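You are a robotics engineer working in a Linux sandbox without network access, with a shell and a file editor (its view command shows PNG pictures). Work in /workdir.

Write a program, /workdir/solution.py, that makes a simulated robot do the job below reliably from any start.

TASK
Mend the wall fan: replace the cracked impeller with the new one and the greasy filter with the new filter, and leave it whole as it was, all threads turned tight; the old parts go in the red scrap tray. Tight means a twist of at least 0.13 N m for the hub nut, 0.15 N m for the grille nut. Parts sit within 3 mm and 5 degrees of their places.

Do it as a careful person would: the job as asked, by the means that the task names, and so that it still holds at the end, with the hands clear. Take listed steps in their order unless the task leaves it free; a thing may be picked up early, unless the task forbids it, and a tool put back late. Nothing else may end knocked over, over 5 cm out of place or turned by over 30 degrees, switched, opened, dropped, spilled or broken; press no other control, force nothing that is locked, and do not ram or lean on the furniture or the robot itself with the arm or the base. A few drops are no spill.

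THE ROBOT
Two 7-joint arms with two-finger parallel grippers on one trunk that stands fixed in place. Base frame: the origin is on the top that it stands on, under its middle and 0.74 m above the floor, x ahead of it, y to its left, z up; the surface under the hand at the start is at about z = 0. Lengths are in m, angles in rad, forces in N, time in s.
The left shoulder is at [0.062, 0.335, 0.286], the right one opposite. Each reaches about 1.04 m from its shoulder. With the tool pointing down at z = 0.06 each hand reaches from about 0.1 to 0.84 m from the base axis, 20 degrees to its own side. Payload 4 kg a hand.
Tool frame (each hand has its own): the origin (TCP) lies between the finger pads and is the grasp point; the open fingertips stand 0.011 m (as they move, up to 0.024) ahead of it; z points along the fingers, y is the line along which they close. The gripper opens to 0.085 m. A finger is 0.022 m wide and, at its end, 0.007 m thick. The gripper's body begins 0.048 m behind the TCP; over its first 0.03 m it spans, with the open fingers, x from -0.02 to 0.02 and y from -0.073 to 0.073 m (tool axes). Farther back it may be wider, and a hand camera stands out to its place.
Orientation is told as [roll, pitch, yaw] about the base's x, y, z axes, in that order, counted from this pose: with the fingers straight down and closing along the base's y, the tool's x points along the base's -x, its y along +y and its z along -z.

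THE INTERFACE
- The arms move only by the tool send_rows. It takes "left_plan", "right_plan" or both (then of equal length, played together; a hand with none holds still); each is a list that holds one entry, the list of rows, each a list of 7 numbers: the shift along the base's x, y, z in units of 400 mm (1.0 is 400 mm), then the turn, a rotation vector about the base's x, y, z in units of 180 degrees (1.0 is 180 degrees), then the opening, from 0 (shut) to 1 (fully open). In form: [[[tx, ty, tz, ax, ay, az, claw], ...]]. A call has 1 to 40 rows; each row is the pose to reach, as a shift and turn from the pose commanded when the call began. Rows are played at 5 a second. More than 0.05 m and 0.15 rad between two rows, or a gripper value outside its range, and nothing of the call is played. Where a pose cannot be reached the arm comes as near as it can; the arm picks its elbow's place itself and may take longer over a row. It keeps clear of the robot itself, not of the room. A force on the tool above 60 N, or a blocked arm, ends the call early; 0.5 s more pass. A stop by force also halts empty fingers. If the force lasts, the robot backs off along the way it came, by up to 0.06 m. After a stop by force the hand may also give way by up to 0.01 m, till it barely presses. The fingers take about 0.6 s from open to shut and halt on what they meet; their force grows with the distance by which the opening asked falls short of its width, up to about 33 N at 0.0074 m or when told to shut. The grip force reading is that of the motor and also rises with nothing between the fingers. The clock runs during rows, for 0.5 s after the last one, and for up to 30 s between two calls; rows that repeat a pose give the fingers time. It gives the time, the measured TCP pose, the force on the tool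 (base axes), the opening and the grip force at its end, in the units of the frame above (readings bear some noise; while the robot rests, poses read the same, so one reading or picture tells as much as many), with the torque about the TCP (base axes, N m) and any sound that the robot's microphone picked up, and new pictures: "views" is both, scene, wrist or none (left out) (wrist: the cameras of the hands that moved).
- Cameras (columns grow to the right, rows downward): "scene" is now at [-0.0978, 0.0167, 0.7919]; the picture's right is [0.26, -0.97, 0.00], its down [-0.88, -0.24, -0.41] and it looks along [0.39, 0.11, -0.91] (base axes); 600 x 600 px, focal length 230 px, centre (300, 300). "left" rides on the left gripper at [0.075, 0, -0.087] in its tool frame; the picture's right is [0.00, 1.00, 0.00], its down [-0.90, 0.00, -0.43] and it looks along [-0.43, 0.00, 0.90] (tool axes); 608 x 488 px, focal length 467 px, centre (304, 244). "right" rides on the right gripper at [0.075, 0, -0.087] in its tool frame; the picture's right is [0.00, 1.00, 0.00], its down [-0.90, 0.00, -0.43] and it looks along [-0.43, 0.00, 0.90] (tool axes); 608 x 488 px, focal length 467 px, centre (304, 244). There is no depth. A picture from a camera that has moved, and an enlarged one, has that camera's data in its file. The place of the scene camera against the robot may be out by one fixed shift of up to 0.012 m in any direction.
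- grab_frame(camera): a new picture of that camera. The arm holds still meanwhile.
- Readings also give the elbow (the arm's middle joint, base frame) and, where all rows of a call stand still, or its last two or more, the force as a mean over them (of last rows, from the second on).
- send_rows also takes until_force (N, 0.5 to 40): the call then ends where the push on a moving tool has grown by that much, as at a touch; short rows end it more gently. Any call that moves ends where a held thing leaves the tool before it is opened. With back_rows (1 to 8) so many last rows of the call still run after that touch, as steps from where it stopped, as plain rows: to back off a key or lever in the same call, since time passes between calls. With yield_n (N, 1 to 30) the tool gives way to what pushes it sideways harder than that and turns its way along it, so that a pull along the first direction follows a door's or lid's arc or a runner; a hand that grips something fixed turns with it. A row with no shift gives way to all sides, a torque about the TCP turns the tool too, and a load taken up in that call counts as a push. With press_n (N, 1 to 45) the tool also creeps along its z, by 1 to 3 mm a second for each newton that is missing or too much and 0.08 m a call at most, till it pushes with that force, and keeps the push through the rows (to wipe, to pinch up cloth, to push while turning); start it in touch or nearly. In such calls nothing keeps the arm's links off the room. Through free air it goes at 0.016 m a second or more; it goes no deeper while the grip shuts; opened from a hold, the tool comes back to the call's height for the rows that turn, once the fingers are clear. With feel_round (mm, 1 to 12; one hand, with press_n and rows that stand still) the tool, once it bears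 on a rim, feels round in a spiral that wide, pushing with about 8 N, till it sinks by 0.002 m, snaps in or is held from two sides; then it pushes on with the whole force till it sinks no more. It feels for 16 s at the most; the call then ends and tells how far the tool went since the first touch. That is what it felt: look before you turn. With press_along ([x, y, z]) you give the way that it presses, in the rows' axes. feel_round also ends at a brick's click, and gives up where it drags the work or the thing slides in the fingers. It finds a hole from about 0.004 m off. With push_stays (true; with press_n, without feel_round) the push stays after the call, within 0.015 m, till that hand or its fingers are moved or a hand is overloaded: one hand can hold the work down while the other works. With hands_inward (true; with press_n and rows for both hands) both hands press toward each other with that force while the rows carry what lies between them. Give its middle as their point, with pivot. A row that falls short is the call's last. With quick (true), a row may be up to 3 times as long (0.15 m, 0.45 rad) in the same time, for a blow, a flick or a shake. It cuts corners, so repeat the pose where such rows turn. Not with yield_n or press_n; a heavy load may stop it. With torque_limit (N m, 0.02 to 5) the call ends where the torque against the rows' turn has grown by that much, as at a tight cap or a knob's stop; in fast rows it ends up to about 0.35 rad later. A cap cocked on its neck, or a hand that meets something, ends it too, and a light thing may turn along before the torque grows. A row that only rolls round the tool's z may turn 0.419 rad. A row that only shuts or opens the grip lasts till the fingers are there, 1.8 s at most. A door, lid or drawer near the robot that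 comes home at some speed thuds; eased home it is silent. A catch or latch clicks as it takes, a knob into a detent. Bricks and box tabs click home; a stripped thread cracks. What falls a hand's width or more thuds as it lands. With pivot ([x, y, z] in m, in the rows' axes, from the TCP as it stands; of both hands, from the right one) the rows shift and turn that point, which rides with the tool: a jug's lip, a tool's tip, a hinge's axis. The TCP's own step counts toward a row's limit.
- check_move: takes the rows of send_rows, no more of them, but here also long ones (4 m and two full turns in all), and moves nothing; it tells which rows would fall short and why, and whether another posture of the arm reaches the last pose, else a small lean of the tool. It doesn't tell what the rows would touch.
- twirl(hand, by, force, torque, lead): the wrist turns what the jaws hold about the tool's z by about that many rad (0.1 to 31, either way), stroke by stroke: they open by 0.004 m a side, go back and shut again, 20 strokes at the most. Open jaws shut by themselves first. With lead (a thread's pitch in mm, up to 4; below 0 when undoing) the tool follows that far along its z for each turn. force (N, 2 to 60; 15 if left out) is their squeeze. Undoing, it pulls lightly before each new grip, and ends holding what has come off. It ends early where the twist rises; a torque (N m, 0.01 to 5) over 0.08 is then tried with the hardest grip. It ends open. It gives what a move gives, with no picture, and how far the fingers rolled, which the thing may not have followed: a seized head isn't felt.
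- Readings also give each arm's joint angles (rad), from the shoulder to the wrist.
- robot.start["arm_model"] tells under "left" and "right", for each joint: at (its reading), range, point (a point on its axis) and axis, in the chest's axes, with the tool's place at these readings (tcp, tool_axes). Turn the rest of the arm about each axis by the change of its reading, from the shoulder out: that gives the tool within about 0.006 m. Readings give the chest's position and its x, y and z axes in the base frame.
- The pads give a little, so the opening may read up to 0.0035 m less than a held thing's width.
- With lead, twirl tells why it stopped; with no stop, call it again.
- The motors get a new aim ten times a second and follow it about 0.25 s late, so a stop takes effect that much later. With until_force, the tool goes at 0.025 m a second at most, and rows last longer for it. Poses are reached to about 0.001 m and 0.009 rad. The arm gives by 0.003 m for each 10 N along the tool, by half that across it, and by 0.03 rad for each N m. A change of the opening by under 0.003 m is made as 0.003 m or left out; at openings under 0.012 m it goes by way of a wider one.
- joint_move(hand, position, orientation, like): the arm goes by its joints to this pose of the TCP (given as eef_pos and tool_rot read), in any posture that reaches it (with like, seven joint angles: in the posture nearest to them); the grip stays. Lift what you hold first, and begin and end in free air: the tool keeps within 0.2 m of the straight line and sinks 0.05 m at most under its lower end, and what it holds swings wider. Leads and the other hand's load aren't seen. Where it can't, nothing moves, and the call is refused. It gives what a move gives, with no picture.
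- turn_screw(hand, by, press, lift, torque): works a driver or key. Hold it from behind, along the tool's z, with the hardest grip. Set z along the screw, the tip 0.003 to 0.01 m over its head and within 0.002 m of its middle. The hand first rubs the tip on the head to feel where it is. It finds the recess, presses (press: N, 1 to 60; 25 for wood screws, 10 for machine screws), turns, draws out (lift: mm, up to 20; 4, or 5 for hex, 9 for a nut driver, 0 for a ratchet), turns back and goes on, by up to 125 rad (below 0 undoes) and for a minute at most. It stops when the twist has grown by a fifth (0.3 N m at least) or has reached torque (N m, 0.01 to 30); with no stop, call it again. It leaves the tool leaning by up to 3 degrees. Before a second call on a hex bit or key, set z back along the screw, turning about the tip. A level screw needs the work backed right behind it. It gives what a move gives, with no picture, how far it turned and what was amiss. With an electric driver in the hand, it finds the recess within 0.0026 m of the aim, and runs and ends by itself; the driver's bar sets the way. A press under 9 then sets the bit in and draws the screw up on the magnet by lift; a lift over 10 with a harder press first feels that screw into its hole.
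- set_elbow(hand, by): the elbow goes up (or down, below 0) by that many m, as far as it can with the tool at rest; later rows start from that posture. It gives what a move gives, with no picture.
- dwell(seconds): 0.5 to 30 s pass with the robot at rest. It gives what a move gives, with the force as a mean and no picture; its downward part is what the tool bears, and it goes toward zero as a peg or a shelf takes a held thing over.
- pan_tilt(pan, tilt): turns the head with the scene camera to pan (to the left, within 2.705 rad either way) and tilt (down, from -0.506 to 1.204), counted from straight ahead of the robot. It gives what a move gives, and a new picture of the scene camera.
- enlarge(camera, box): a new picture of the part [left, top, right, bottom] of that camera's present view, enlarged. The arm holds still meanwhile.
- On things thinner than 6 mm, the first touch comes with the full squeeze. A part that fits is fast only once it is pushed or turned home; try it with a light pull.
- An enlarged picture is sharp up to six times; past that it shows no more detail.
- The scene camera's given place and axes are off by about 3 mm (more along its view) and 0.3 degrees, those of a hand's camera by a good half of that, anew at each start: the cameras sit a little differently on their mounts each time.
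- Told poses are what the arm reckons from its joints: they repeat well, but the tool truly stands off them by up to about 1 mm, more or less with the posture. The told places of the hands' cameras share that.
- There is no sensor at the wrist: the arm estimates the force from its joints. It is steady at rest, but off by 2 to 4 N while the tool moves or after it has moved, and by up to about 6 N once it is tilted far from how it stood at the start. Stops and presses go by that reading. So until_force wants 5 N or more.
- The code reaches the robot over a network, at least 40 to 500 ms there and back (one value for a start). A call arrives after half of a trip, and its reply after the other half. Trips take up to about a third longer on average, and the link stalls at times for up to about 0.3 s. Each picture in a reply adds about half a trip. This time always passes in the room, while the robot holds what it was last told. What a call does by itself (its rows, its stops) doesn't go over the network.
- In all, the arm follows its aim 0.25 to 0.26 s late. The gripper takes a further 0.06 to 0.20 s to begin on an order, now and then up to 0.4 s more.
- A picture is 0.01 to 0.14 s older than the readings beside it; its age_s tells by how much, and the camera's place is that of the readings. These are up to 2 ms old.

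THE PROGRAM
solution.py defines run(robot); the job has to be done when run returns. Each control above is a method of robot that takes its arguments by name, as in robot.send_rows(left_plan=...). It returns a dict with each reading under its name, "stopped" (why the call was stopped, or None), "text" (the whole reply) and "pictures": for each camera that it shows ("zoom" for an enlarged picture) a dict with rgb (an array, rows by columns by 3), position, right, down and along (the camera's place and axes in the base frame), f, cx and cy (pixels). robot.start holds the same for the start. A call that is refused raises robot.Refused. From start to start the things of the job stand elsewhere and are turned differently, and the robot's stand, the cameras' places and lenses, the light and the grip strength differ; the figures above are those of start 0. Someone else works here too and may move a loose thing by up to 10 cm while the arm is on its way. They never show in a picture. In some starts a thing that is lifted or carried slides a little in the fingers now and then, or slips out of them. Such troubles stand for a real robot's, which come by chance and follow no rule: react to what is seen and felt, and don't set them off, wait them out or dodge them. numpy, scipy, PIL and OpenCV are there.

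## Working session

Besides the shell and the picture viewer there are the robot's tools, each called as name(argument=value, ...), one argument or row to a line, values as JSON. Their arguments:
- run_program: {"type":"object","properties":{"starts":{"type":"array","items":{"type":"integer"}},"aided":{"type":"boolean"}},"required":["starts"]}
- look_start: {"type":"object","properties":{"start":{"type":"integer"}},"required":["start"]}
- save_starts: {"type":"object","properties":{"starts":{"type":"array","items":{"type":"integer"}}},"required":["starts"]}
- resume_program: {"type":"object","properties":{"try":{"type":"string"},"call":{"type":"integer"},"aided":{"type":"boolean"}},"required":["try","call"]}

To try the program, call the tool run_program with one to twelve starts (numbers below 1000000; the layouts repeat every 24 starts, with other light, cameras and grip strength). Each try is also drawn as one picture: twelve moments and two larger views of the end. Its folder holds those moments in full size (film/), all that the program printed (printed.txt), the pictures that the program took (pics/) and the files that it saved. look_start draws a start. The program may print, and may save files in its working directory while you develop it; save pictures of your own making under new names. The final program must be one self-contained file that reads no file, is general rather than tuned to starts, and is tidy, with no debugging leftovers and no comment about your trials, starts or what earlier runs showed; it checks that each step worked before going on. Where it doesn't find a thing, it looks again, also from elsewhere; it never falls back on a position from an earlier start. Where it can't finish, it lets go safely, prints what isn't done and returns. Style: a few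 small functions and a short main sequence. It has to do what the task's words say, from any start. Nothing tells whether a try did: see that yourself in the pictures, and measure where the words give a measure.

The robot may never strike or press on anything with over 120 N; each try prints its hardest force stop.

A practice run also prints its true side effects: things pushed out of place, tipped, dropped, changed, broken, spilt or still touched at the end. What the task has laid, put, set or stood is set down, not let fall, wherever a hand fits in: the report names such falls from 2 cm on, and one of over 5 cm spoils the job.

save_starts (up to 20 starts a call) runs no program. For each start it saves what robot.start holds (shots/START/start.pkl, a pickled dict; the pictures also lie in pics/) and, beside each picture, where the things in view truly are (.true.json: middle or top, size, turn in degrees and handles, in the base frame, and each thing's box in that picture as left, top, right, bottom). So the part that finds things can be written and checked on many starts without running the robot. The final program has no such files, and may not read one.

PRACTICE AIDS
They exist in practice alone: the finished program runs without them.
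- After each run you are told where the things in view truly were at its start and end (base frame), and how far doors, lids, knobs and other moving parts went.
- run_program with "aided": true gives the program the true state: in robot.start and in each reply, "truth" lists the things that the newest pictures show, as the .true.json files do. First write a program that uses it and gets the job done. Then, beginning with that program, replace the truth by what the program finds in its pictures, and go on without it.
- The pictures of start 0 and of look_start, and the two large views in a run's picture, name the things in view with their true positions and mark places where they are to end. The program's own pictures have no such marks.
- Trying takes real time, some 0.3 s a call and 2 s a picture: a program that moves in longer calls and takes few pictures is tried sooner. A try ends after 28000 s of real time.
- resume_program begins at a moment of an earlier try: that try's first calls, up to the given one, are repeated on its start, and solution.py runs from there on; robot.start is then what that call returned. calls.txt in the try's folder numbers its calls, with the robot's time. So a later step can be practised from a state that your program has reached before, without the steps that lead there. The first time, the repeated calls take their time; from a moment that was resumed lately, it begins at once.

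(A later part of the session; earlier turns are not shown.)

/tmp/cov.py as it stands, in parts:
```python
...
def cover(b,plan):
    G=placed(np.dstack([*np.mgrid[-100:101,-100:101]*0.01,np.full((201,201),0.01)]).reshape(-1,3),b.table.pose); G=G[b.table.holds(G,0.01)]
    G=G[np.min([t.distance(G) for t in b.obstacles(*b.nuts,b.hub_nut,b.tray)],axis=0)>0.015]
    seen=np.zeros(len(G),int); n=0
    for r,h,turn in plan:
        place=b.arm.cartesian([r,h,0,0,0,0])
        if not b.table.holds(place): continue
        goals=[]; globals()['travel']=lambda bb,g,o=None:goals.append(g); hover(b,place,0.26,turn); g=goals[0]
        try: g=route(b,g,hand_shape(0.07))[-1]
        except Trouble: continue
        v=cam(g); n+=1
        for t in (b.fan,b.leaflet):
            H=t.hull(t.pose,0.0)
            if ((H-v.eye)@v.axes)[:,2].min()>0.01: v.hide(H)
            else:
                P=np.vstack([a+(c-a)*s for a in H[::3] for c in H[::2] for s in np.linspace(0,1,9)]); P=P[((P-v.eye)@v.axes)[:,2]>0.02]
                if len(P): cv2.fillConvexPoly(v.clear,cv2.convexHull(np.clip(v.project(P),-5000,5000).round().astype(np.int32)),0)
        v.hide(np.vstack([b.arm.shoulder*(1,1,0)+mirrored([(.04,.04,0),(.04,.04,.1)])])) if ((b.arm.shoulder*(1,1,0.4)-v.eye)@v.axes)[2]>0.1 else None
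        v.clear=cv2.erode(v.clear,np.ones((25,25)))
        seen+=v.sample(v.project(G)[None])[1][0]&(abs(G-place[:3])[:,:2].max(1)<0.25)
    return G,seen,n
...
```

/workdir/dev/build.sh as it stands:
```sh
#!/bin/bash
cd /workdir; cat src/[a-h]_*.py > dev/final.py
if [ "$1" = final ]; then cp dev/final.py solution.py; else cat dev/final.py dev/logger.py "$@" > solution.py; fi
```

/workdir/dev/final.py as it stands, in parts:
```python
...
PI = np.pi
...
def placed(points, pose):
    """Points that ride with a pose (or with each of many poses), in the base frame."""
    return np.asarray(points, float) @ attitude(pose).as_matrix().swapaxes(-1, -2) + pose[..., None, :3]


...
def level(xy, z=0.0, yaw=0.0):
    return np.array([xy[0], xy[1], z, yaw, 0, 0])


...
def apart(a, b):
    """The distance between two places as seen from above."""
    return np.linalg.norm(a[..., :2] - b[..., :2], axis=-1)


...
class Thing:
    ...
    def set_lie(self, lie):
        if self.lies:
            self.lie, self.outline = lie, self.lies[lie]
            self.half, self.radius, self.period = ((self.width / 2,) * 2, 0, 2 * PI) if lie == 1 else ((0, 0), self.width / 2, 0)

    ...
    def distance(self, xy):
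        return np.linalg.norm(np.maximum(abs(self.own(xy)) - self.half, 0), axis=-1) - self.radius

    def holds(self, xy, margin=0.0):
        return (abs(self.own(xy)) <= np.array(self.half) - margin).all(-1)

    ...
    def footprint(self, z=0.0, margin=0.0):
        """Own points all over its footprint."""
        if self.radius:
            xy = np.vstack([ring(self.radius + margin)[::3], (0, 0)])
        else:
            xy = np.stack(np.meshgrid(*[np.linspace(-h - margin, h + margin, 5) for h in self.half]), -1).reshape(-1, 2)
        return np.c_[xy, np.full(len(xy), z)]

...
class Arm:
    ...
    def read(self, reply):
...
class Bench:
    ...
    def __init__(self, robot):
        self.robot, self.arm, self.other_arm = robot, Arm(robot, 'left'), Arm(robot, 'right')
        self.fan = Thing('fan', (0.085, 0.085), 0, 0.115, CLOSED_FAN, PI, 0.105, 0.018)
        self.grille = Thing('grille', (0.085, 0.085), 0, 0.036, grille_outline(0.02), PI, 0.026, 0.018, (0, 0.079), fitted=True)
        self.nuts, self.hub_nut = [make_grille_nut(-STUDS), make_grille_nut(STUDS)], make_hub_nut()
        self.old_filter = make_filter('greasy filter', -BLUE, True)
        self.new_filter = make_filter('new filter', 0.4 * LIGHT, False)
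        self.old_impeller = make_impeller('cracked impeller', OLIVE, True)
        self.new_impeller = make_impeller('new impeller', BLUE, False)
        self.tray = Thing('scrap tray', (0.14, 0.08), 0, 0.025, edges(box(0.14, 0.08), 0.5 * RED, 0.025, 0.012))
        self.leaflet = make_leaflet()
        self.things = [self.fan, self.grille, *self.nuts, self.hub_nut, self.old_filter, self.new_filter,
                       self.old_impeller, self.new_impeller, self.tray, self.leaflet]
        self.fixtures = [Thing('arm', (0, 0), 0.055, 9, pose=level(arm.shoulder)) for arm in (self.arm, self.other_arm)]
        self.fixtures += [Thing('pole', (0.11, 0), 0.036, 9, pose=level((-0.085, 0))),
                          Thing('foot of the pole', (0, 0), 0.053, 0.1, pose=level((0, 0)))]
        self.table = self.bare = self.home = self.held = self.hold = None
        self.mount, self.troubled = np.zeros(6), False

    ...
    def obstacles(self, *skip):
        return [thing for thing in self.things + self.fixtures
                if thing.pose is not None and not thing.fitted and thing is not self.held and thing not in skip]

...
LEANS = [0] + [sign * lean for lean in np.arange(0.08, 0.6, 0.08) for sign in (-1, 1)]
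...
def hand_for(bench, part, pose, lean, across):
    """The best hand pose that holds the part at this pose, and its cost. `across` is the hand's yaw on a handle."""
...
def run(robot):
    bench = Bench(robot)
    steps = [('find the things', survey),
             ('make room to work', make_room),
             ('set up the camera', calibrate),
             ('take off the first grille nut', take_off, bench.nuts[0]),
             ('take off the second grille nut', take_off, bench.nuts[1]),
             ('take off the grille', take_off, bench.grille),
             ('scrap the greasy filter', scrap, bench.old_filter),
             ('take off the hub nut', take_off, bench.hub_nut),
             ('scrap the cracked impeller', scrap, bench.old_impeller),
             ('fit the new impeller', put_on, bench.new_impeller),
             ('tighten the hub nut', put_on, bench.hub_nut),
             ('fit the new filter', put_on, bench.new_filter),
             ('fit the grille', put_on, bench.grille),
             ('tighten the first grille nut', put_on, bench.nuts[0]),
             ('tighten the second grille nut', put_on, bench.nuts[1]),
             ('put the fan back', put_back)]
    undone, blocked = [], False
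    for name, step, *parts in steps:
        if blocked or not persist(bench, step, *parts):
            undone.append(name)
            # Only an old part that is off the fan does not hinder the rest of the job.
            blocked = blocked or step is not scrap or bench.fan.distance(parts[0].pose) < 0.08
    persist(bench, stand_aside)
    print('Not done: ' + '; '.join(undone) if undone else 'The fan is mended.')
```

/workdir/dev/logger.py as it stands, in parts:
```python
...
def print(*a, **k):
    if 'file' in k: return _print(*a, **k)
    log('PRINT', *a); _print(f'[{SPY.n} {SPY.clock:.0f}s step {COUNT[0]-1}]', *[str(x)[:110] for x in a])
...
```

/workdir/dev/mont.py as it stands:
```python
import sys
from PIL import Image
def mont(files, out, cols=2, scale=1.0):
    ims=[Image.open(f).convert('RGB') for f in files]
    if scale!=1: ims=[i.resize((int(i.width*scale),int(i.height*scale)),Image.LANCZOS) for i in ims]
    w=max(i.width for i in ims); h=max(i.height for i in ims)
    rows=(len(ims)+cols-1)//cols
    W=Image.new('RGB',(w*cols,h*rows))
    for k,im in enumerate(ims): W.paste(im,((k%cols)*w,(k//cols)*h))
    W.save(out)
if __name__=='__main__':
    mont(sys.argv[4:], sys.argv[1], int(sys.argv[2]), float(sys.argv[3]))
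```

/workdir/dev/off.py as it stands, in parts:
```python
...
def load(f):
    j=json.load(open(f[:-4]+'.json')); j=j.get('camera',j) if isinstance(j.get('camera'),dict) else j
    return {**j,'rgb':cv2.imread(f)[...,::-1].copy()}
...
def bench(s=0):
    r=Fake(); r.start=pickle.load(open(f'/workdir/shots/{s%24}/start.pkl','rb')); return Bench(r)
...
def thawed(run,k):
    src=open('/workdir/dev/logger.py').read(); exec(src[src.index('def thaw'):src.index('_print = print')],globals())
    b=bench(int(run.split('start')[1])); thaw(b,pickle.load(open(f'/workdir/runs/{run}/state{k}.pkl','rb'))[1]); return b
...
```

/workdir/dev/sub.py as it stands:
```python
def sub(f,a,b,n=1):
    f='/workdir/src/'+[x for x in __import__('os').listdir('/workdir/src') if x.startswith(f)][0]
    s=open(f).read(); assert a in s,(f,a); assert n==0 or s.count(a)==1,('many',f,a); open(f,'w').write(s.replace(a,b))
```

```bash
cd /workdir; awk -F'[][]' '{split($2,a," "); if (a[1]>=296 && a[1]<=560) print}' runs/065_start92/log.txt | grep -E "< spot_fallen|PRINT| ! |stopped|< lower" | grep -v "\] None" | sed 's/  */ /g; s/ el \[[^]]*\]//' | cut -c1-200 | head -40
```

```text
[ 303 836.3] . send_ left_=10 until=7 (326.9 -386.6 30.6 | 2.330 0.241 -0.005) f [0.4, -0.7, 1.1] tz -0.07 w 0.016 stopped in row 9 (left hand): the force on the tool changed by as much as was asked; 
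[ 303 836.3] < lower goal (330.0 -390.0 9.0 | -3.954 0.241 -0.002) height 2.2 0.0s
[ 306 839.2] < spot_fallen grille nut lie 1 r0.120 [1.0, 0.44, 0.44, 0.4, 0.23, 0.12] (335.1 -399.3 1.6 | -8.661 0.000 0.000) ERR (-1.9 -2.3 -4.4) yaw -89.2 tilt 90 1.2s
[ 306 839.2] PRINT staged (335.1 -399.3 1.6 | -8.661 0.000 0.000) 1
[ 319 874.0] ! travel Trouble('there is no clear way for the hand')
[ 319 874.0] ! hover Trouble('there is no clear way for the hand')
[ 355 982.5] ! travel Trouble('there is no clear way for the hand')
[ 355 982.5] ! hover Trouble('there is no clear way for the hand')
[ 404 1113.1] ! travel Trouble('there is no clear way for the hand')
[ 404 1113.1] ! hover Trouble('there is no clear way for the hand')
[ 404 1113.1] ! travel Trouble('there is no clear way for the hand')
[ 404 1113.1] ! hover Trouble('there is no clear way for the hand')
[ 438 1210.3] ! find Trouble('the grille nut is nowhere to be seen')
[ 438 1210.3] PRINT T the grille nut is nowhere to be seen
[ 447 1230.5] < spot_fallen grille nut lie 1 r0.250 [0.74, 0.58, 0.47, 0.47, 0.37, 0.36] (89.6 122.2 2.3 | 0.572 0.000 0.000) ERR (-157.4 135.2 -96.7) yaw 90.8 tilt 0 3.0s
[ 447 1230.5] PRINT found (89.6 122.2 2.3 | 0.572 0.000 0.000) 1
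[ 454 1261.1] ! travel Trouble('there is no clear way for the hand')
[ 454 1261.1] ! hover Trouble('there is no clear way for the hand')
[ 454 1261.1] ! travel Trouble('there is no clear way for the hand')
[ 454 1261.1] ! hover Trouble('there is no clear way for the hand')
[ 507 1406.6] ! travel Trouble('there is no clear way for the hand')
[ 507 1406.6] ! hover Trouble('there is no clear way for the hand')
[ 525 1458.3] < spot_fallen grille nut lie 1 r0.250 [0.84, 0.57, 0.54, 0.54, 0.51, 0.36] (335.8 -396.7 2.3 | -2.435 0.000 0.000) ERR (-1.2 0.3 -3.7) yaw -92.5 tilt 90 3.0s
[ 527 1479.3] < spot_fallen grille nut lie 1 r0.120 [1.0, 0.37, 0.27, 0.27, 0.24, 0.0] (335.0 -399.5 1.8 | -2.382 0.000 0.000) ERR (-2.0 -2.5 -4.2) yaw -89.5 tilt 90 1.0s
[ 530 1494.5] < lower goal (330.9 -395.2 10.8 | -3.953 0.240 0.000) height 0.5 0.0s
[ 537 1508.9] . send_ left_=10 until=7 (199.9 -159.8 31.2 | 1.574 0.243 -0.003) f [0.2, 0.3, 0.2] tz -0.13 w 0.016 stopped in row 8 (left hand): the force on the tool changed by as much as was asked; 
[ 537 1508.9] < lower goal (199.8 -164.5 9.0 | -4.712 0.244 -0.004) height 2.8 0.0s
[ 540 1512.1] < spot_fallen grille nut lie 1 r0.120 [1.0, 0.3, 0.25, 0.24, 0.22, 0.22] (197.0 -176.9 1.7 | -3.137 0.000 0.000) ERR (-3.0 0.1 -4.3) yaw -89.7 tilt 90 1.3s
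[ 543 1520.4] < spot_fallen grille nut lie 1 r0.120 [0.93, 0.43, 0.43, 0.37, 0.31, 0.23] (196.6 -177.2 3.0 | -3.136 0.000 0.000) ERR (-3.4 -0.2 -3.0) yaw -89.7 tilt 90 1.2s
[ 546 1529.6] < lower goal (196.6 -177.2 13.8 | -3.136 1.050 0.000) height 0.0 0.0s
[ 551 1538.0] < lower goal (197.1 -177.5 11.4 | -3.124 -0.521 0.000) height -1.9 0.0s
[ 560 1552.0] < spot_fallen grille nut lie 0 r0.120 [1.0, 1.0, 0.71, 0.51, 0.25, 0.23] (197.2 -178.1 1.2 | -3.120 0.000 0.000) ERR (0.2 -0.1 1.2) yaw 0.0 tilt 0 1.3s
[ 560 1552.0] PRINT upright (197.2 -178.1 1.2 | -3.120 0.000 0.000)
```

```bash
cd /workdir; dev/build.sh final; cat > /tmp/cov2.py <<'E'
exec(open('/workdir/dev/off.py').read())
ims=[]
for s in map(int,sys.argv[2:]):
    b=thawed(f'060_start{s}',7); nut=b.nuts[0]; old=nut.pose.copy()
    G=placed(np.dstack([*np.mgrid[-50:51,-50:51]*0.025,np.zeros((101,101))]).reshape(-1,3),b.table.pose); G=G[b.table.holds(G,0.01)]
    G=G[np.min([t.distance(G) for t in b.obstacles(nut,b.tray)],axis=0)>0.014]; G=G[apart(G,b.fan.pose)<0.36]
    im=np.zeros((450,500,3),np.uint8); ok=[]
    P=lambda p:(int(330-p[1]*450),int(330-p[0]*450))
    for t in b.obstacles(nut):
        if t.name!='wall': cv2.fillConvexPoly(im,cv2.convexHull(np.array([P(p) for p in placed(t.footprint(),t.pose)])),(70,70,110))
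    for p in G:
        r=[]
        for lie,yaw in ((0,0),(1,np.random.uniform(0,6.28))):
            nut.set_lie(lie); nut.pose=level(p,0.004*b.tray.holds(p),yaw); f=False
            for lean,across,skew in product(LEANS,[0] if nut.radius else np.arange(4)*PI/2,[0] if nut.radius else [0,-.25,.25,-.5,.5]):
                if hand_for(b,nut,nut.pose,lean,across+skew)[1]<np.inf: f=True; break
            r.append(f)
        ok.append(r); cv2.circle(im,P(p),4,(0,200,0) if all(r) else (255,200,0) if any(r) else (255,0,0),-1)
    print(s,np.mean(ok,0)); ims.append(im)
cv2.imwrite(sys.argv[1],np.hstack(ims)[...,::-1])
E
(timeout 560 python3 /tmp/cov2.py /tmp/c1.png 72 77 &) ; timeout 560 python3 /tmp/cov2.py /tmp/c2.png 80 78; sleep 15; python3 -c "
import cv2,numpy as np; cv2.imwrite('/tmp/a.png',np.vstack([cv2.imread('/tmp/c1.png'),cv2.imread('/tmp/c2.png')]))"
```

```text
72 [0.8861 0.8833]
77 [0.8694 0.8806]
80 [0.7993 0.7993]
78 [0.8494 0.8622]
```

View /tmp/a.png

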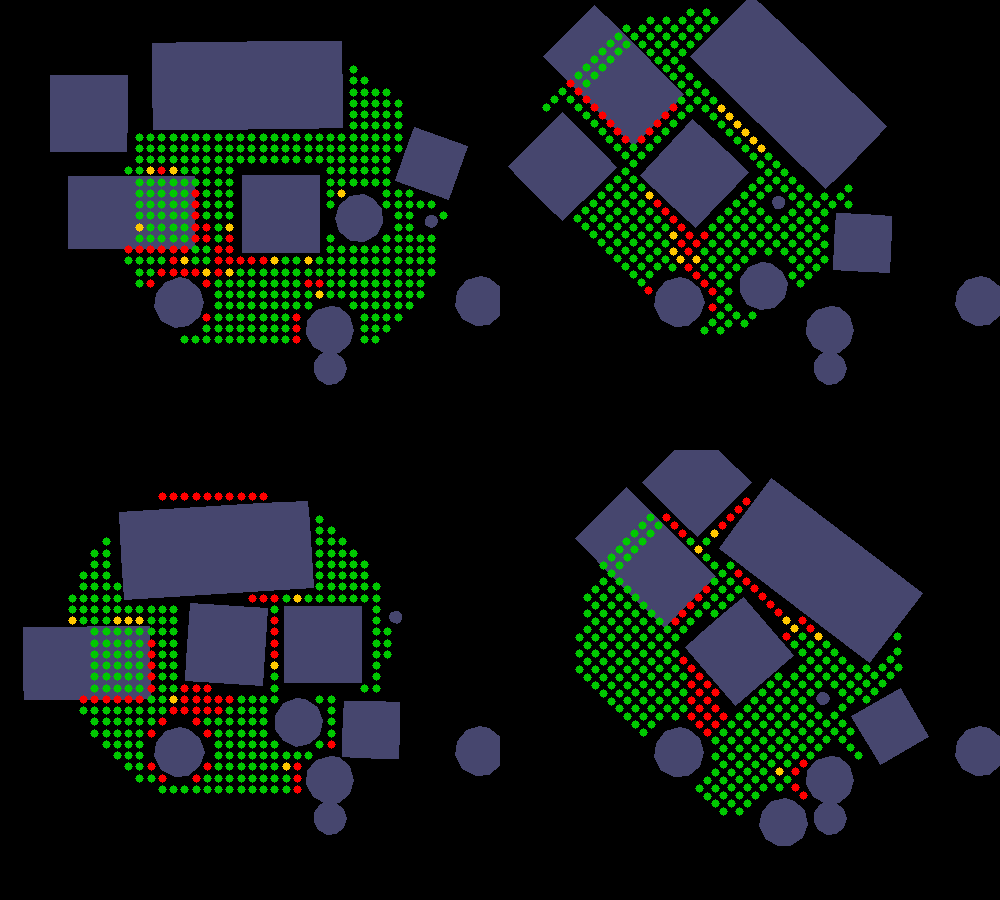

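```bash
cd /workdir; sed -e 's/if not b.table.holds(place): continue/if not b.table.holds(place,M): continue/' -e '/^ims=\[\]/,$d' /tmp/cov.py > /tmp/cov3.py; cat >> /tmp/cov3.py <<'E'
for s in (72,74,77,78,80):
    b=thawed(f'060_start{s}',13); print(s,np.round(b.table.half,2),np.round(b.table.pose[:4],2),end=': ')
    for M,rs,st in ((0,(0.3,0.58),0.4),(0.06,(0.3,0.58),0.4),(0.06,(0.3,0.6),0.3),(0.06,(0.28,0.44,0.6),0.4)):
        G,seen,n=cover(b,[(r,h,t) for t in (-PI,-1.3,-5.0) for r in rs for h in np.arange(-2.4,1.7,st)]); near=apart(G,b.arm.shoulder)<0.8
        print(n,'%.3f %.3f'%((seen[near]>0).mean(),(seen[near]>1).mean()),end=' | ')
    print()
E
python3 /tmp/cov3.py
```

```text
72 [0.36 0.69] [0.3  0.15 0.   0.  ]: 44 0.970 0.894 | 41 0.970 0.893 | 45 0.979 0.922 | 60 0.986 0.932 | 
74 [0.69 0.35] [0.39 0.24 0.   0.78]: 41 0.961 0.900 | 32 0.865 0.737 | 42 0.921 0.831 | 45 0.869 0.781 | 
77 [0.7  0.36] [0.39 0.24 0.   0.78]: 41 0.956 0.898 | 32 0.861 0.740 | 42 0.910 0.830 | 45 0.882 0.790 | 
78 [0.69 0.36] [0.32 0.17 0.   0.79]: 41 0.927 0.837 | 32 0.849 0.701 | 47 0.927 0.856 | 45 0.865 0.756 | 
80 [0.36 0.69] [0.3  0.25 0.   0.  ]: 50 0.969 0.904 | 41 0.945 0.867 | 48 0.956 0.904 | 60 0.977 0.926 | 
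```

```bash
cd /workdir; python3 - <<'E'
import sys; sys.path.insert(0,'dev')
from sub import sub
sub('g',"product((0.3, 0.58), np.arange(-2.4, 1.7, 0.4))","product((0.3, 0.6), np.arange(-2.4, 1.7, 0.3))")
sub('g',"if bench.table.holds(place)]","if bench.table.holds(place, 0.06)]")
E
dev/build.sh final; (python3 dev/mock.py $(seq 0 11) > /tmp/m1.txt 2>&1 &) ; python3 dev/mock.py $(seq 12 23) > /tmp/m2.txt 2>&1; sleep 20; cat /tmp/m1.txt /tmp/m2.txt | grep -v "calls" | sed 's/  lean / /g; s/cracked impeller/ci/g; s/new impeller/ni/g; s/The fan is mended./ OK/' | cut -c1-150
```

```text
start 0  fan -0.08 fan -0.08 ci -0.16 ci -0.16 fan -0.08 fan -0.08 OK
start 1  fan -0.08 fan -0.08 ci -0.16 ci -0.16 fan -0.08 fan -0.08 OK
start 2  OK
start 3  fan -0.08 fan -0.08 ci -0.16 ci -0.16 fan -0.08 fan -0.08 OK
start 4  fan -0.08 fan -0.08 ci -0.16 ci -0.16 fan -0.08 fan -0.08 OK
start 5  ni -0.16 ni -0.16 OK
start 6  OK
start 7  ni -0.16 ni -0.16 OK
start 8  OK
start 9  OK
start 10  ni -0.24 ni -0.24 OK
start 11  ni -0.32 ni -0.32 OK
start 12  ni -0.32 ni -0.32 OK
start 13  fan -0.08 fan -0.08 fan -0.08 fan -0.08 OK
start 14  fan -0.08 fan -0.08 ni -0.24 ni -0.24 fan -0.08 fan -0.08 OK
start 15  new filter 0.24 new filter 0.24 OK
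start 16  ci -0.16 ci -0.16 OK
start 17  greasy filter -0.16 greasy filter -0.16 ci -0.08 ci -0.08 OK
start 18  OK
start 19  ni -0.16 ni -0.16 OK
start 20  ci -0.16 ci -0.16 OK
start 21  fan -0.08 fan -0.08 ci -0.08 ci -0.08 fan -0.08 fan -0.08 OK
start 22  fan -0.16 fan -0.16 greasy filter 0.32 greasy filter 0.32 ci -0.16 ci -0.16 fan -0.16 fan -0.16 OK
start 23  fan -0.16 fan -0.16 fan -0.16 fan -0.16 OK
```

```bash
cd /workdir; dev/build.sh final; cp solution.py keep/v5.py; rm -rf keep/src5; cp -r src keep/src5; md5sum solution.py
```

```text
1ccf7603d3fd8f774c7b2c9b72c2ea42  solution.py
```

run_program(
  starts=[96,97,98,99,100,101,102,103,104,105,106,107],
)

```text
start 96: the program ran to its end; ended at 1627 s after 478 calls; force stops 0; side effects: none; picture: runs/066_start96/film.png
truly, at the start (base frame, m): fan housing middle [0.141, 0.17, 0.055], turned -90.0 degrees; new impeller middle [0.252, -0.064, 0.012], turned -11.0 degrees; new filter middle [0.376, -0.226, 0.011], turned 70.0 degrees; fan grille middle [0.141, 0.17, 0.097], turned -90.0 degrees; grille nut middle [0.141, 0.244, 0.107], turned -90.0 degrees; grille nut middle [0.141, 0.096, 0.107], turned -90.0 degrees; greasy filter middle [0.141, 0.17, 0.083], turned -90.0 degrees; red scrap tray top [0.26, 0.44, 0.004], turned -90.0 degrees; leaflet middle [0.545, 0.185, 0.133], turned -89.0 degrees; red scrap tray middle [0.26, 0.44, 0.013], turned -90.0 degrees
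truly, at the end (base frame, m): fan housing middle [0.142, 0.169, 0.055], turned -90.0 degrees; new filter middle [0.143, 0.17, 0.083], turned 90.0 degrees; fan grille middle [0.141, 0.169, 0.097], turned -90.0 degrees; grille nut middle [0.142, 0.243, 0.107], turned 45.0 degrees; grille nut middle [0.142, 0.095, 0.107], turned 33.0 degrees; cracked impeller middle [0.26, 0.376, 0.016], turned -28.0 degrees; greasy filter middle [0.26, 0.505, 0.015], turned 0.0 degrees; red scrap tray top [0.26, 0.44, 0.004], turned -90.0 degrees
The fan is mended.

start 97: the program ran to its end; ended at 1622 s after 460 calls; force stops 0; side effects: none; picture: runs/066_start97/film.png
truly, at the start (base frame, m): fan housing middle [0.109, 0.158, 0.055], turned -93.0 degrees; new impeller middle [0.278, -0.009, 0.012], turned 96.0 degrees; new filter middle [0.218, -0.251, 0.011], turned -133.0 degrees; fan grille middle [0.109, 0.158, 0.097], turned -93.0 degrees; grille nut middle [0.113, 0.232, 0.107], turned -93.0 degrees; grille nut middle [0.106, 0.084, 0.107], turned -93.0 degrees; greasy filter middle [0.109, 0.158, 0.083], turned -93.0 degrees; red scrap tray top [0.26, 0.44, 0.004], turned -90.0 degrees; leaflet middle [0.503, 0.169, 0.133], turned -92.0 degrees; red scrap tray middle [0.26, 0.44, 0.013], turned -90.0 degrees
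truly, at the end (base frame, m): fan housing middle [0.11, 0.159, 0.055], turned -92.0 degrees; new filter middle [0.111, 0.16, 0.083], turned -92.0 degrees; fan grille middle [0.11, 0.159, 0.097], turned -93.0 degrees; grille nut middle [0.113, 0.233, 0.107], turned 18.0 degrees; grille nut middle [0.107, 0.085, 0.107], turned 136.0 degrees; cracked impeller middle [0.262, 0.375, 0.016], turned -46.0 degrees; greasy filter middle [0.261, 0.503, 0.015], turned 0.0 degrees; red scrap tray top [0.26, 0.44, 0.004], turned -90.0 degrees
The fan is mended.

start 98: the program ran to its end; ended at 1724 s after 465 calls; force stops 0; side effects: none; picture: runs/066_start98/film.png
truly, at the start (base frame, m): fan housing middle [0.287, 0.478, 0.055], turned -126.0 degrees; new impeller middle [0.374, 0.281, 0.012], turned -76.0 degrees; new filter middle [0.248, 0.046, 0.011], turned -160.0 degrees; fan grille middle [0.287, 0.478, 0.097], turned -126.0 degrees; grille nut middle [0.331, 0.538, 0.107], turned -126.0 degrees; grille nut middle [0.244, 0.418, 0.107], turned -126.0 degrees; greasy filter middle [0.287, 0.478, 0.083], turned -126.0 degrees; red scrap tray top [0.566, 0.481, 0.004], turned -135.0 degrees; leaflet middle [0.6, 0.217, 0.133], turned -135.0 degrees; red scrap tray middle [0.566, 0.481, 0.013], turned -135.0 degrees
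truly, at the end (base frame, m): fan housing middle [0.289, 0.477, 0.055], turned -126.0 degrees; new filter middle [0.288, 0.477, 0.083], turned -126.0 degrees; fan grille middle [0.289, 0.477, 0.097], turned -126.0 degrees; grille nut middle [0.332, 0.537, 0.107], turned 7.0 degrees; grille nut middle [0.246, 0.417, 0.107], turned 43.0 degrees; cracked impeller middle [0.604, 0.531, 0.016], turned -95.0 degrees; greasy filter middle [0.52, 0.436, 0.015], turned -45.0 degrees; red scrap tray top [0.566, 0.481, 0.004], turned -135.0 degrees
The fan is mended.

start 99: the program ran to its end; ended at 1619 s after 454 calls; force stops 0; side effects: none; picture: runs/066_start99/film.png
truly, at the start (base frame, m): fan housing middle [0.141, 0.156, 0.055], turned -96.0 degrees; new impeller middle [0.337, 0.191, 0.012], turned 75.0 degrees; new filter middle [0.254, -0.167, 0.011], turned -129.0 degrees; fan grille middle [0.141, 0.156, 0.097], turned -96.0 degrees; grille nut middle [0.148, 0.23, 0.107], turned -96.0 degrees; grille nut middle [0.133, 0.083, 0.107], turned -96.0 degrees; greasy filter middle [0.141, 0.156, 0.083], turned -96.0 degrees; red scrap tray top [0.26, 0.44, 0.004], turned -90.0 degrees; leaflet middle [0.541, 0.167, 0.133], turned -88.0 degrees; red scrap tray middle [0.26, 0.44, 0.013], turned -90.0 degrees
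truly, at the end (base frame, m): fan housing middle [0.142, 0.158, 0.055], turned -96.0 degrees; new filter middle [0.143, 0.158, 0.083], turned -96.0 degrees; fan grille middle [0.142, 0.157, 0.097], turned -96.0 degrees; grille nut middle [0.149, 0.231, 0.107], turned 22.0 degrees; grille nut middle [0.134, 0.084, 0.107], turned 49.0 degrees; cracked impeller middle [0.261, 0.378, 0.016], turned 21.0 degrees; greasy filter middle [0.26, 0.506, 0.015], turned 0.0 degrees; red scrap tray top [0.26, 0.44, 0.004], turned -90.0 degrees
The fan is mended.

start 100: the program ran to its end; ended at 1726 s after 459 calls; force stops 0; side effects: none; picture: runs/066_start100/film.png
truly, at the start (base frame, m): fan housing middle [0.131, 0.147, 0.055], turned -98.0 degrees; new impeller middle [0.223, -0.15, 0.012], turned -8.0 degrees; new filter middle [0.269, -0.321, 0.011], turned -80.0 degrees; fan grille middle [0.131, 0.147, 0.097], turned -98.0 degrees; grille nut middle [0.142, 0.221, 0.107], turned -98.0 degrees; grille nut middle [0.121, 0.074, 0.107], turned -98.0 degrees; greasy filter middle [0.131, 0.147, 0.083], turned -98.0 degrees; red scrap tray top [0.26, 0.44, 0.004], turned -90.0 degrees; leaflet middle [0.534, 0.046, 0.133], turned -94.0 degrees; red scrap tray middle [0.26, 0.44, 0.013], turned -90.0 degrees
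truly, at the end (base frame, m): fan housing middle [0.133, 0.149, 0.055], turned -98.0 degrees; new filter middle [0.133, 0.149, 0.083], turned -98.0 degrees; fan grille middle [0.132, 0.149, 0.097], turned -98.0 degrees; grille nut middle [0.143, 0.222, 0.107], turned 14.0 degrees; grille nut middle [0.122, 0.075, 0.107], turned 69.0 degrees; cracked impeller middle [0.259, 0.376, 0.016], turned -25.0 degrees; greasy filter middle [0.26, 0.505, 0.015], turned 0.0 degrees; red scrap tray top [0.26, 0.44, 0.004], turned -90.0 degrees
The fan is mended.

start 101: the program ran to its end; ended at 1687 s after 497 calls; force stops 0; side effects: none; picture: runs/066_start101/film.png
truly, at the start (base frame, m): fan housing middle [0.289, 0.338, 0.055], turned -163.0 degrees; new impeller middle [0.099, 0.145, 0.012], turned -150.0 degrees; new filter middle [0.198, -0.076, 0.011], turned -2.0 degrees; fan grille middle [0.289, 0.338, 0.097], turned -163.0 degrees; grille nut middle [0.36, 0.359, 0.107], turned -163.0 degrees; grille nut middle [0.218, 0.316, 0.107], turned -163.0 degrees; greasy filter middle [0.289, 0.338, 0.083], turned -163.0 degrees; red scrap tray top [0.566, 0.481, 0.004], turned -135.0 degrees; leaflet middle [0.534, 0.092, 0.133], turned -134.0 degrees; red scrap tray middle [0.566, 0.481, 0.013], turned -135.0 degrees
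truly, at the end (base frame, m): fan housing middle [0.29, 0.338, 0.055], turned -164.0 degrees; new filter middle [0.29, 0.338, 0.083], turned 16.0 degrees; fan grille middle [0.29, 0.339, 0.097], turned -164.0 degrees; grille nut middle [0.361, 0.359, 0.107], turned -79.0 degrees; grille nut middle [0.219, 0.318, 0.107], turned 11.0 degrees; cracked impeller middle [0.61, 0.525, 0.016], turned -71.0 degrees; greasy filter middle [0.519, 0.435, 0.015], turned -135.0 degrees; red scrap tray top [0.566, 0.481, 0.004], turned -135.0 degrees
Trouble: there is nothing between the fingers
The fan is mended.

start 102: the program ran to its end; ended at 1668 s after 464 calls; force stops 0; side effects: none; picture: runs/066_start102/film.png
truly, at the start (base frame, m): fan housing middle [0.263, 0.208, 0.055], turned -170.0 degrees; new impeller middle [-0.093, 0.104, 0.012], turned 46.0 degrees; new filter middle [0.123, -0.135, 0.011], turned 30.0 degrees; fan grille middle [0.263, 0.208, 0.097], turned -170.0 degrees; grille nut middle [0.336, 0.221, 0.107], turned -170.0 degrees; grille nut middle [0.19, 0.195, 0.107], turned -170.0 degrees; greasy filter middle [0.263, 0.208, 0.083], turned -170.0 degrees; red scrap tray top [0.495, 0.41, 0.004], turned -135.0 degrees; leaflet middle [0.468, 0.023, 0.133], turned -127.0 degrees; red scrap tray middle [0.495, 0.41, 0.013], turned -135.0 degrees
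truly, at the end (base frame, m): fan housing middle [0.264, 0.208, 0.055], turned -170.0 degrees; new filter middle [0.265, 0.208, 0.083], turned 10.0 degrees; fan grille middle [0.264, 0.208, 0.097], turned -170.0 degrees; grille nut middle [0.337, 0.221, 0.107], turned -112.0 degrees; grille nut middle [0.191, 0.195, 0.107], turned -73.0 degrees; cracked impeller middle [0.542, 0.455, 0.016], turned -57.0 degrees; greasy filter middle [0.45, 0.365, 0.015], turned -45.0 degrees; red scrap tray top [0.495, 0.41, 0.004], turned -135.0 degrees
The fan is mended.

start 103: the program ran to its end; ended at 1703 s after 471 calls; force stops 0; side effects: none; picture: runs/066_start103/film.png
truly, at the start (base frame, m): fan housing middle [0.304, 0.225, 0.055], turned -142.0 degrees; new impeller middle [0.081, 0.121, 0.012], turned 62.0 degrees; new filter middle [0.101, -0.13, 0.011], turned 150.0 degrees; fan grille middle [0.304, 0.225, 0.097], turned -142.0 degrees; grille nut middle [0.363, 0.271, 0.107], turned -142.0 degrees; grille nut middle [0.246, 0.18, 0.107], turned -142.0 degrees; greasy filter middle [0.304, 0.225, 0.083], turned -142.0 degrees; red scrap tray top [0.495, 0.41, 0.004], turned -135.0 degrees; leaflet middle [0.508, 0.092, 0.133], turned -142.0 degrees; red scrap tray middle [0.495, 0.41, 0.013], turned -135.0 degrees
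truly, at the end (base frame, m): fan housing middle [0.295, 0.216, 0.055], turned -142.0 degrees; new filter middle [0.296, 0.217, 0.083], turned -142.0 degrees; fan grille middle [0.295, 0.216, 0.097], turned -142.0 degrees; grille nut middle [0.353, 0.262, 0.107], turned -25.0 degrees; grille nut middle [0.236, 0.17, 0.107], turned -25.0 degrees; cracked impeller middle [0.542, 0.454, 0.016], turned -65.0 degrees; greasy filter middle [0.45, 0.365, 0.015], turned -45.0 degrees; red scrap tray top [0.495, 0.41, 0.004], turned -135.0 degrees
Trouble: there is nothing between the fingers
The fan is mended.

start 104: the program ran to its end; ended at 1672 s after 499 calls; force stops 0; side effects: none; picture: runs/066_start104/film.png
truly, at the start (base frame, m): fan housing middle [0.272, 0.275, 0.055], turned -65.0 degrees; new impeller middle [0.129, 0.068, 0.012], turned -99.0 degrees; new filter middle [0.114, -0.093, 0.011], turned 178.0 degrees; fan grille middle [0.272, 0.275, 0.097], turned -65.0 degrees; grille nut middle [0.24, 0.342, 0.107], turned -65.0 degrees; grille nut middle [0.304, 0.208, 0.107], turned -65.0 degrees; greasy filter middle [0.272, 0.275, 0.083], turned -65.0 degrees; red scrap tray top [0.26, 0.54, 0.004], turned -90.0 degrees; leaflet middle [0.512, 0.252, 0.133], turned -87.0 degrees; red scrap tray middle [0.26, 0.54, 0.013], turned -90.0 degrees
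truly, at the end (base frame, m): fan housing middle [0.272, 0.276, 0.055], turned -65.0 degrees; new filter middle [0.272, 0.276, 0.083], turned -65.0 degrees; fan grille middle [0.272, 0.275, 0.097], turned -65.0 degrees; grille nut middle [0.241, 0.343, 0.107], turned 58.0 degrees; grille nut middle [0.304, 0.209, 0.107], turned 98.0 degrees; cracked impeller middle [0.271, 0.477, 0.016], turned 17.0 degrees; greasy filter middle [0.261, 0.604, 0.015], turned 0.0 degrees; red scrap tray top [0.26, 0.54, 0.004], turned -90.0 degrees
Trouble: the hub nut is stuck
The fan is mended.

start 105: the program ran to its end; ended at 1646 s after 455 calls; force stops 0; side effects: none; picture: runs/066_start105/film.png
truly, at the start (base frame, m): fan housing middle [0.268, 0.265, 0.055], turned -71.0 degrees; new impeller middle [0.231, 0.034, 0.012], turned -16.0 degrees; new filter middle [0.191, -0.143, 0.011], turned 36.0 degrees; fan grille middle [0.268, 0.265, 0.097], turned -71.0 degrees; grille nut middle [0.245, 0.335, 0.107], turned -71.0 degrees; grille nut middle [0.292, 0.195, 0.107], turned -71.0 degrees; greasy filter middle [0.268, 0.265, 0.083], turned -71.0 degrees; red scrap tray top [0.26, 0.54, 0.004], turned -90.0 degrees; leaflet middle [0.525, 0.209, 0.133], turned -81.0 degrees; red scrap tray middle [0.26, 0.54, 0.013], turned -90.0 degrees
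truly, at the end (base frame, m): fan housing middle [0.27, 0.265, 0.055], turned -71.0 degrees; new filter middle [0.27, 0.266, 0.083], turned 109.0 degrees; fan grille middle [0.27, 0.265, 0.097], turned -71.0 degrees; grille nut middle [0.246, 0.335, 0.107], turned 103.0 degrees; grille nut middle [0.294, 0.195, 0.107], turned 51.0 degrees; cracked impeller middle [0.273, 0.476, 0.016], turned 0.0 degrees; greasy filter middle [0.261, 0.603, 0.015], turned 0.0 degrees; red scrap tray top [0.26, 0.54, 0.004], turned -90.0 degrees
The fan is mended.

start 106: the program ran to its end; ended at 1598 s after 461 calls; force stops 0; side effects: none; picture: runs/066_start106/film.png
truly, at the start (base frame, m): fan housing middle [0.292, 0.315, 0.055], turned -114.0 degrees; new impeller middle [0.148, 0.183, 0.012], turned 158.0 degrees; new filter middle [0.174, -0.132, 0.011], turned 174.0 degrees; fan grille middle [0.292, 0.315, 0.097], turned -114.0 degrees; grille nut middle [0.322, 0.382, 0.107], turned -114.0 degrees; grille nut middle [0.263, 0.247, 0.107], turned -114.0 degrees; greasy filter middle [0.292, 0.315, 0.083], turned -114.0 degrees; red scrap tray top [0.566, 0.481, 0.004], turned -135.0 degrees; leaflet middle [0.563, 0.189, 0.133], turned -135.0 degrees; red scrap tray middle [0.566, 0.481, 0.013], turned -135.0 degrees
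truly, at the end (base frame, m): fan housing middle [0.292, 0.316, 0.055], turned -114.0 degrees; new filter middle [0.291, 0.317, 0.083], turned -113.0 degrees; fan grille middle [0.292, 0.317, 0.097], turned -114.0 degrees; grille nut middle [0.321, 0.384, 0.107], turned 9.0 degrees; grille nut middle [0.262, 0.249, 0.107], turned 2.0 degrees; cracked impeller middle [0.612, 0.525, 0.016], turned -51.0 degrees; greasy filter middle [0.52, 0.436, 0.015], turned -45.0 degrees; red scrap tray top [0.566, 0.481, 0.004], turned -135.0 degrees
The fan is mended.

start 107: the program ran to its end; ended at 1604 s after 463 calls; force stops 0; side effects: none; picture: runs/066_start107/film.png
truly, at the start (base frame, m): fan housing middle [0.318, 0.285, 0.055], turned -82.0 degrees; new impeller middle [0.094, 0.193, 0.012], turned -38.0 degrees; new filter middle [0.213, -0.13, 0.011], turned -143.0 degrees; fan grille middle [0.318, 0.285, 0.097], turned -82.0 degrees; grille nut middle [0.307, 0.358, 0.107], turned -82.0 degrees; grille nut middle [0.328, 0.211, 0.107], turned -82.0 degrees; greasy filter middle [0.318, 0.285, 0.083], turned -82.0 degrees; red scrap tray top [0.566, 0.481, 0.004], turned -135.0 degrees; leaflet middle [0.521, 0.08, 0.133], turned -145.0 degrees; red scrap tray middle [0.566, 0.481, 0.013], turned -135.0 degrees
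truly, at the end (base frame, m): fan housing middle [0.315, 0.288, 0.055], turned -81.0 degrees; new filter middle [0.315, 0.287, 0.083], turned -82.0 degrees; fan grille middle [0.315, 0.288, 0.097], turned -81.0 degrees; grille nut middle [0.304, 0.361, 0.107], turned 60.0 degrees; grille nut middle [0.326, 0.215, 0.107], turned 21.0 degrees; cracked impeller middle [0.612, 0.526, 0.016], turned -34.0 degrees; greasy filter middle [0.52, 0.436, 0.015], turned -45.0 degrees; red scrap tray top [0.566, 0.481, 0.004], turned -135.0 degrees
The fan is mended.
```

```bash
cd /workdir; python3 - <<'E'
import json,glob,os
import numpy as np
L=[l.split() for l in open('runs/066_start104/calls.txt')]
tw=[int(l[0]) for l in L if l[-1]=='twirl']; print([ (a,b) for a,b in zip([t for t in tw if t-2 not in tw],[t for t in tw if t+2 not in tw])])
for j in sorted(glob.glob('runs/066_start104/pics/*.json')):
    n=int(os.path.basename(j)[:3])
    if 200<n<400: d=json.load(open(j)); print(n,np.round(d['position'],2).tolist(),end='; ')
E
```

```text
[(73, 93), (114, 134), (203, 223), (324, 344), (408, 428), (449, 469)]
202 [0.37, 0.02, 0.22]; 206 [0.36, 0.54, 0.35]; 210 [0.29, 0.16, 0.28]; 214 [0.29, 0.16, 0.19]; 216 [0.29, 0.16, 0.19]; 224 [0.34, 0.6, 0.17]; 229 [0.34, 0.6, 0.22]; 231 [0.36, 0.54, 0.35]; 235 [0.37, 0.2, 0.26]; 239 [0.37, 0.2, 0.17]; 268 [0.31, 0.31, 0.18]; 272 [0.31, -0.2, 0.14]; 277 [0.31, -0.2, 0.21]; 279 [0.31, -0.2, 0.2]; 283 [0.31, -0.2, 0.11]; 285 [0.31, -0.2, 0.11]; 288 [0.31, -0.2, 0.13]; 293 [0.31, -0.2, 0.2]; 299 [0.36, 0.54, 0.35]; 303 [0.35, 0.18, 0.25]; 307 [0.35, 0.18, 0.15]; 309 [0.35, 0.18, 0.15]; 315 [0.3, 0.55, 0.18]; 320 [0.3, 0.55, 0.22]; 323 [0.36, 0.54, 0.35]; 329 [0.13, -0.01, 0.21]; 333 [0.2, 0.09, 0.22]; 337 [0.2, 0.09, 0.13]; 339 [0.2, 0.09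, 0.13]; 343 [0.37, 0.25, 0.27]; 348 [0.37, 0.25, 0.25]; 352 [0.31, -0.2, 0.2]; 356 [0.31, -0.2, 0.11]; 358 [0.31, -0.2, 0.11]; 364 [0.28, 0.3, 0.25]; 397 [0.31, 0.31, 0.22]; 
```

```bash
cd /workdir/runs/066_start104/pics; python3 /workdir/dev/mont.py /tmp/a.png 4 0.6 268_left.png 272_left.png 277_left.png 285_left.png 293_left.png 348_left.png 364_left.png 397_left.png; sed -n 222,232p ../calls.txt | tr '\n' ';'
```

```text
222 813.1 s send_rows;223 823.3 s twirl;224 824.1 s send_rows;225 824.2 s grab_frame;226 825.4 s send_rows;227 829.2 s send_rows;228 834.5 s send_rows;229 834.6 s grab_frame;230 835.5 s send_rows;231 838.2 s send_rows;232 839.3 s send_rows;
```

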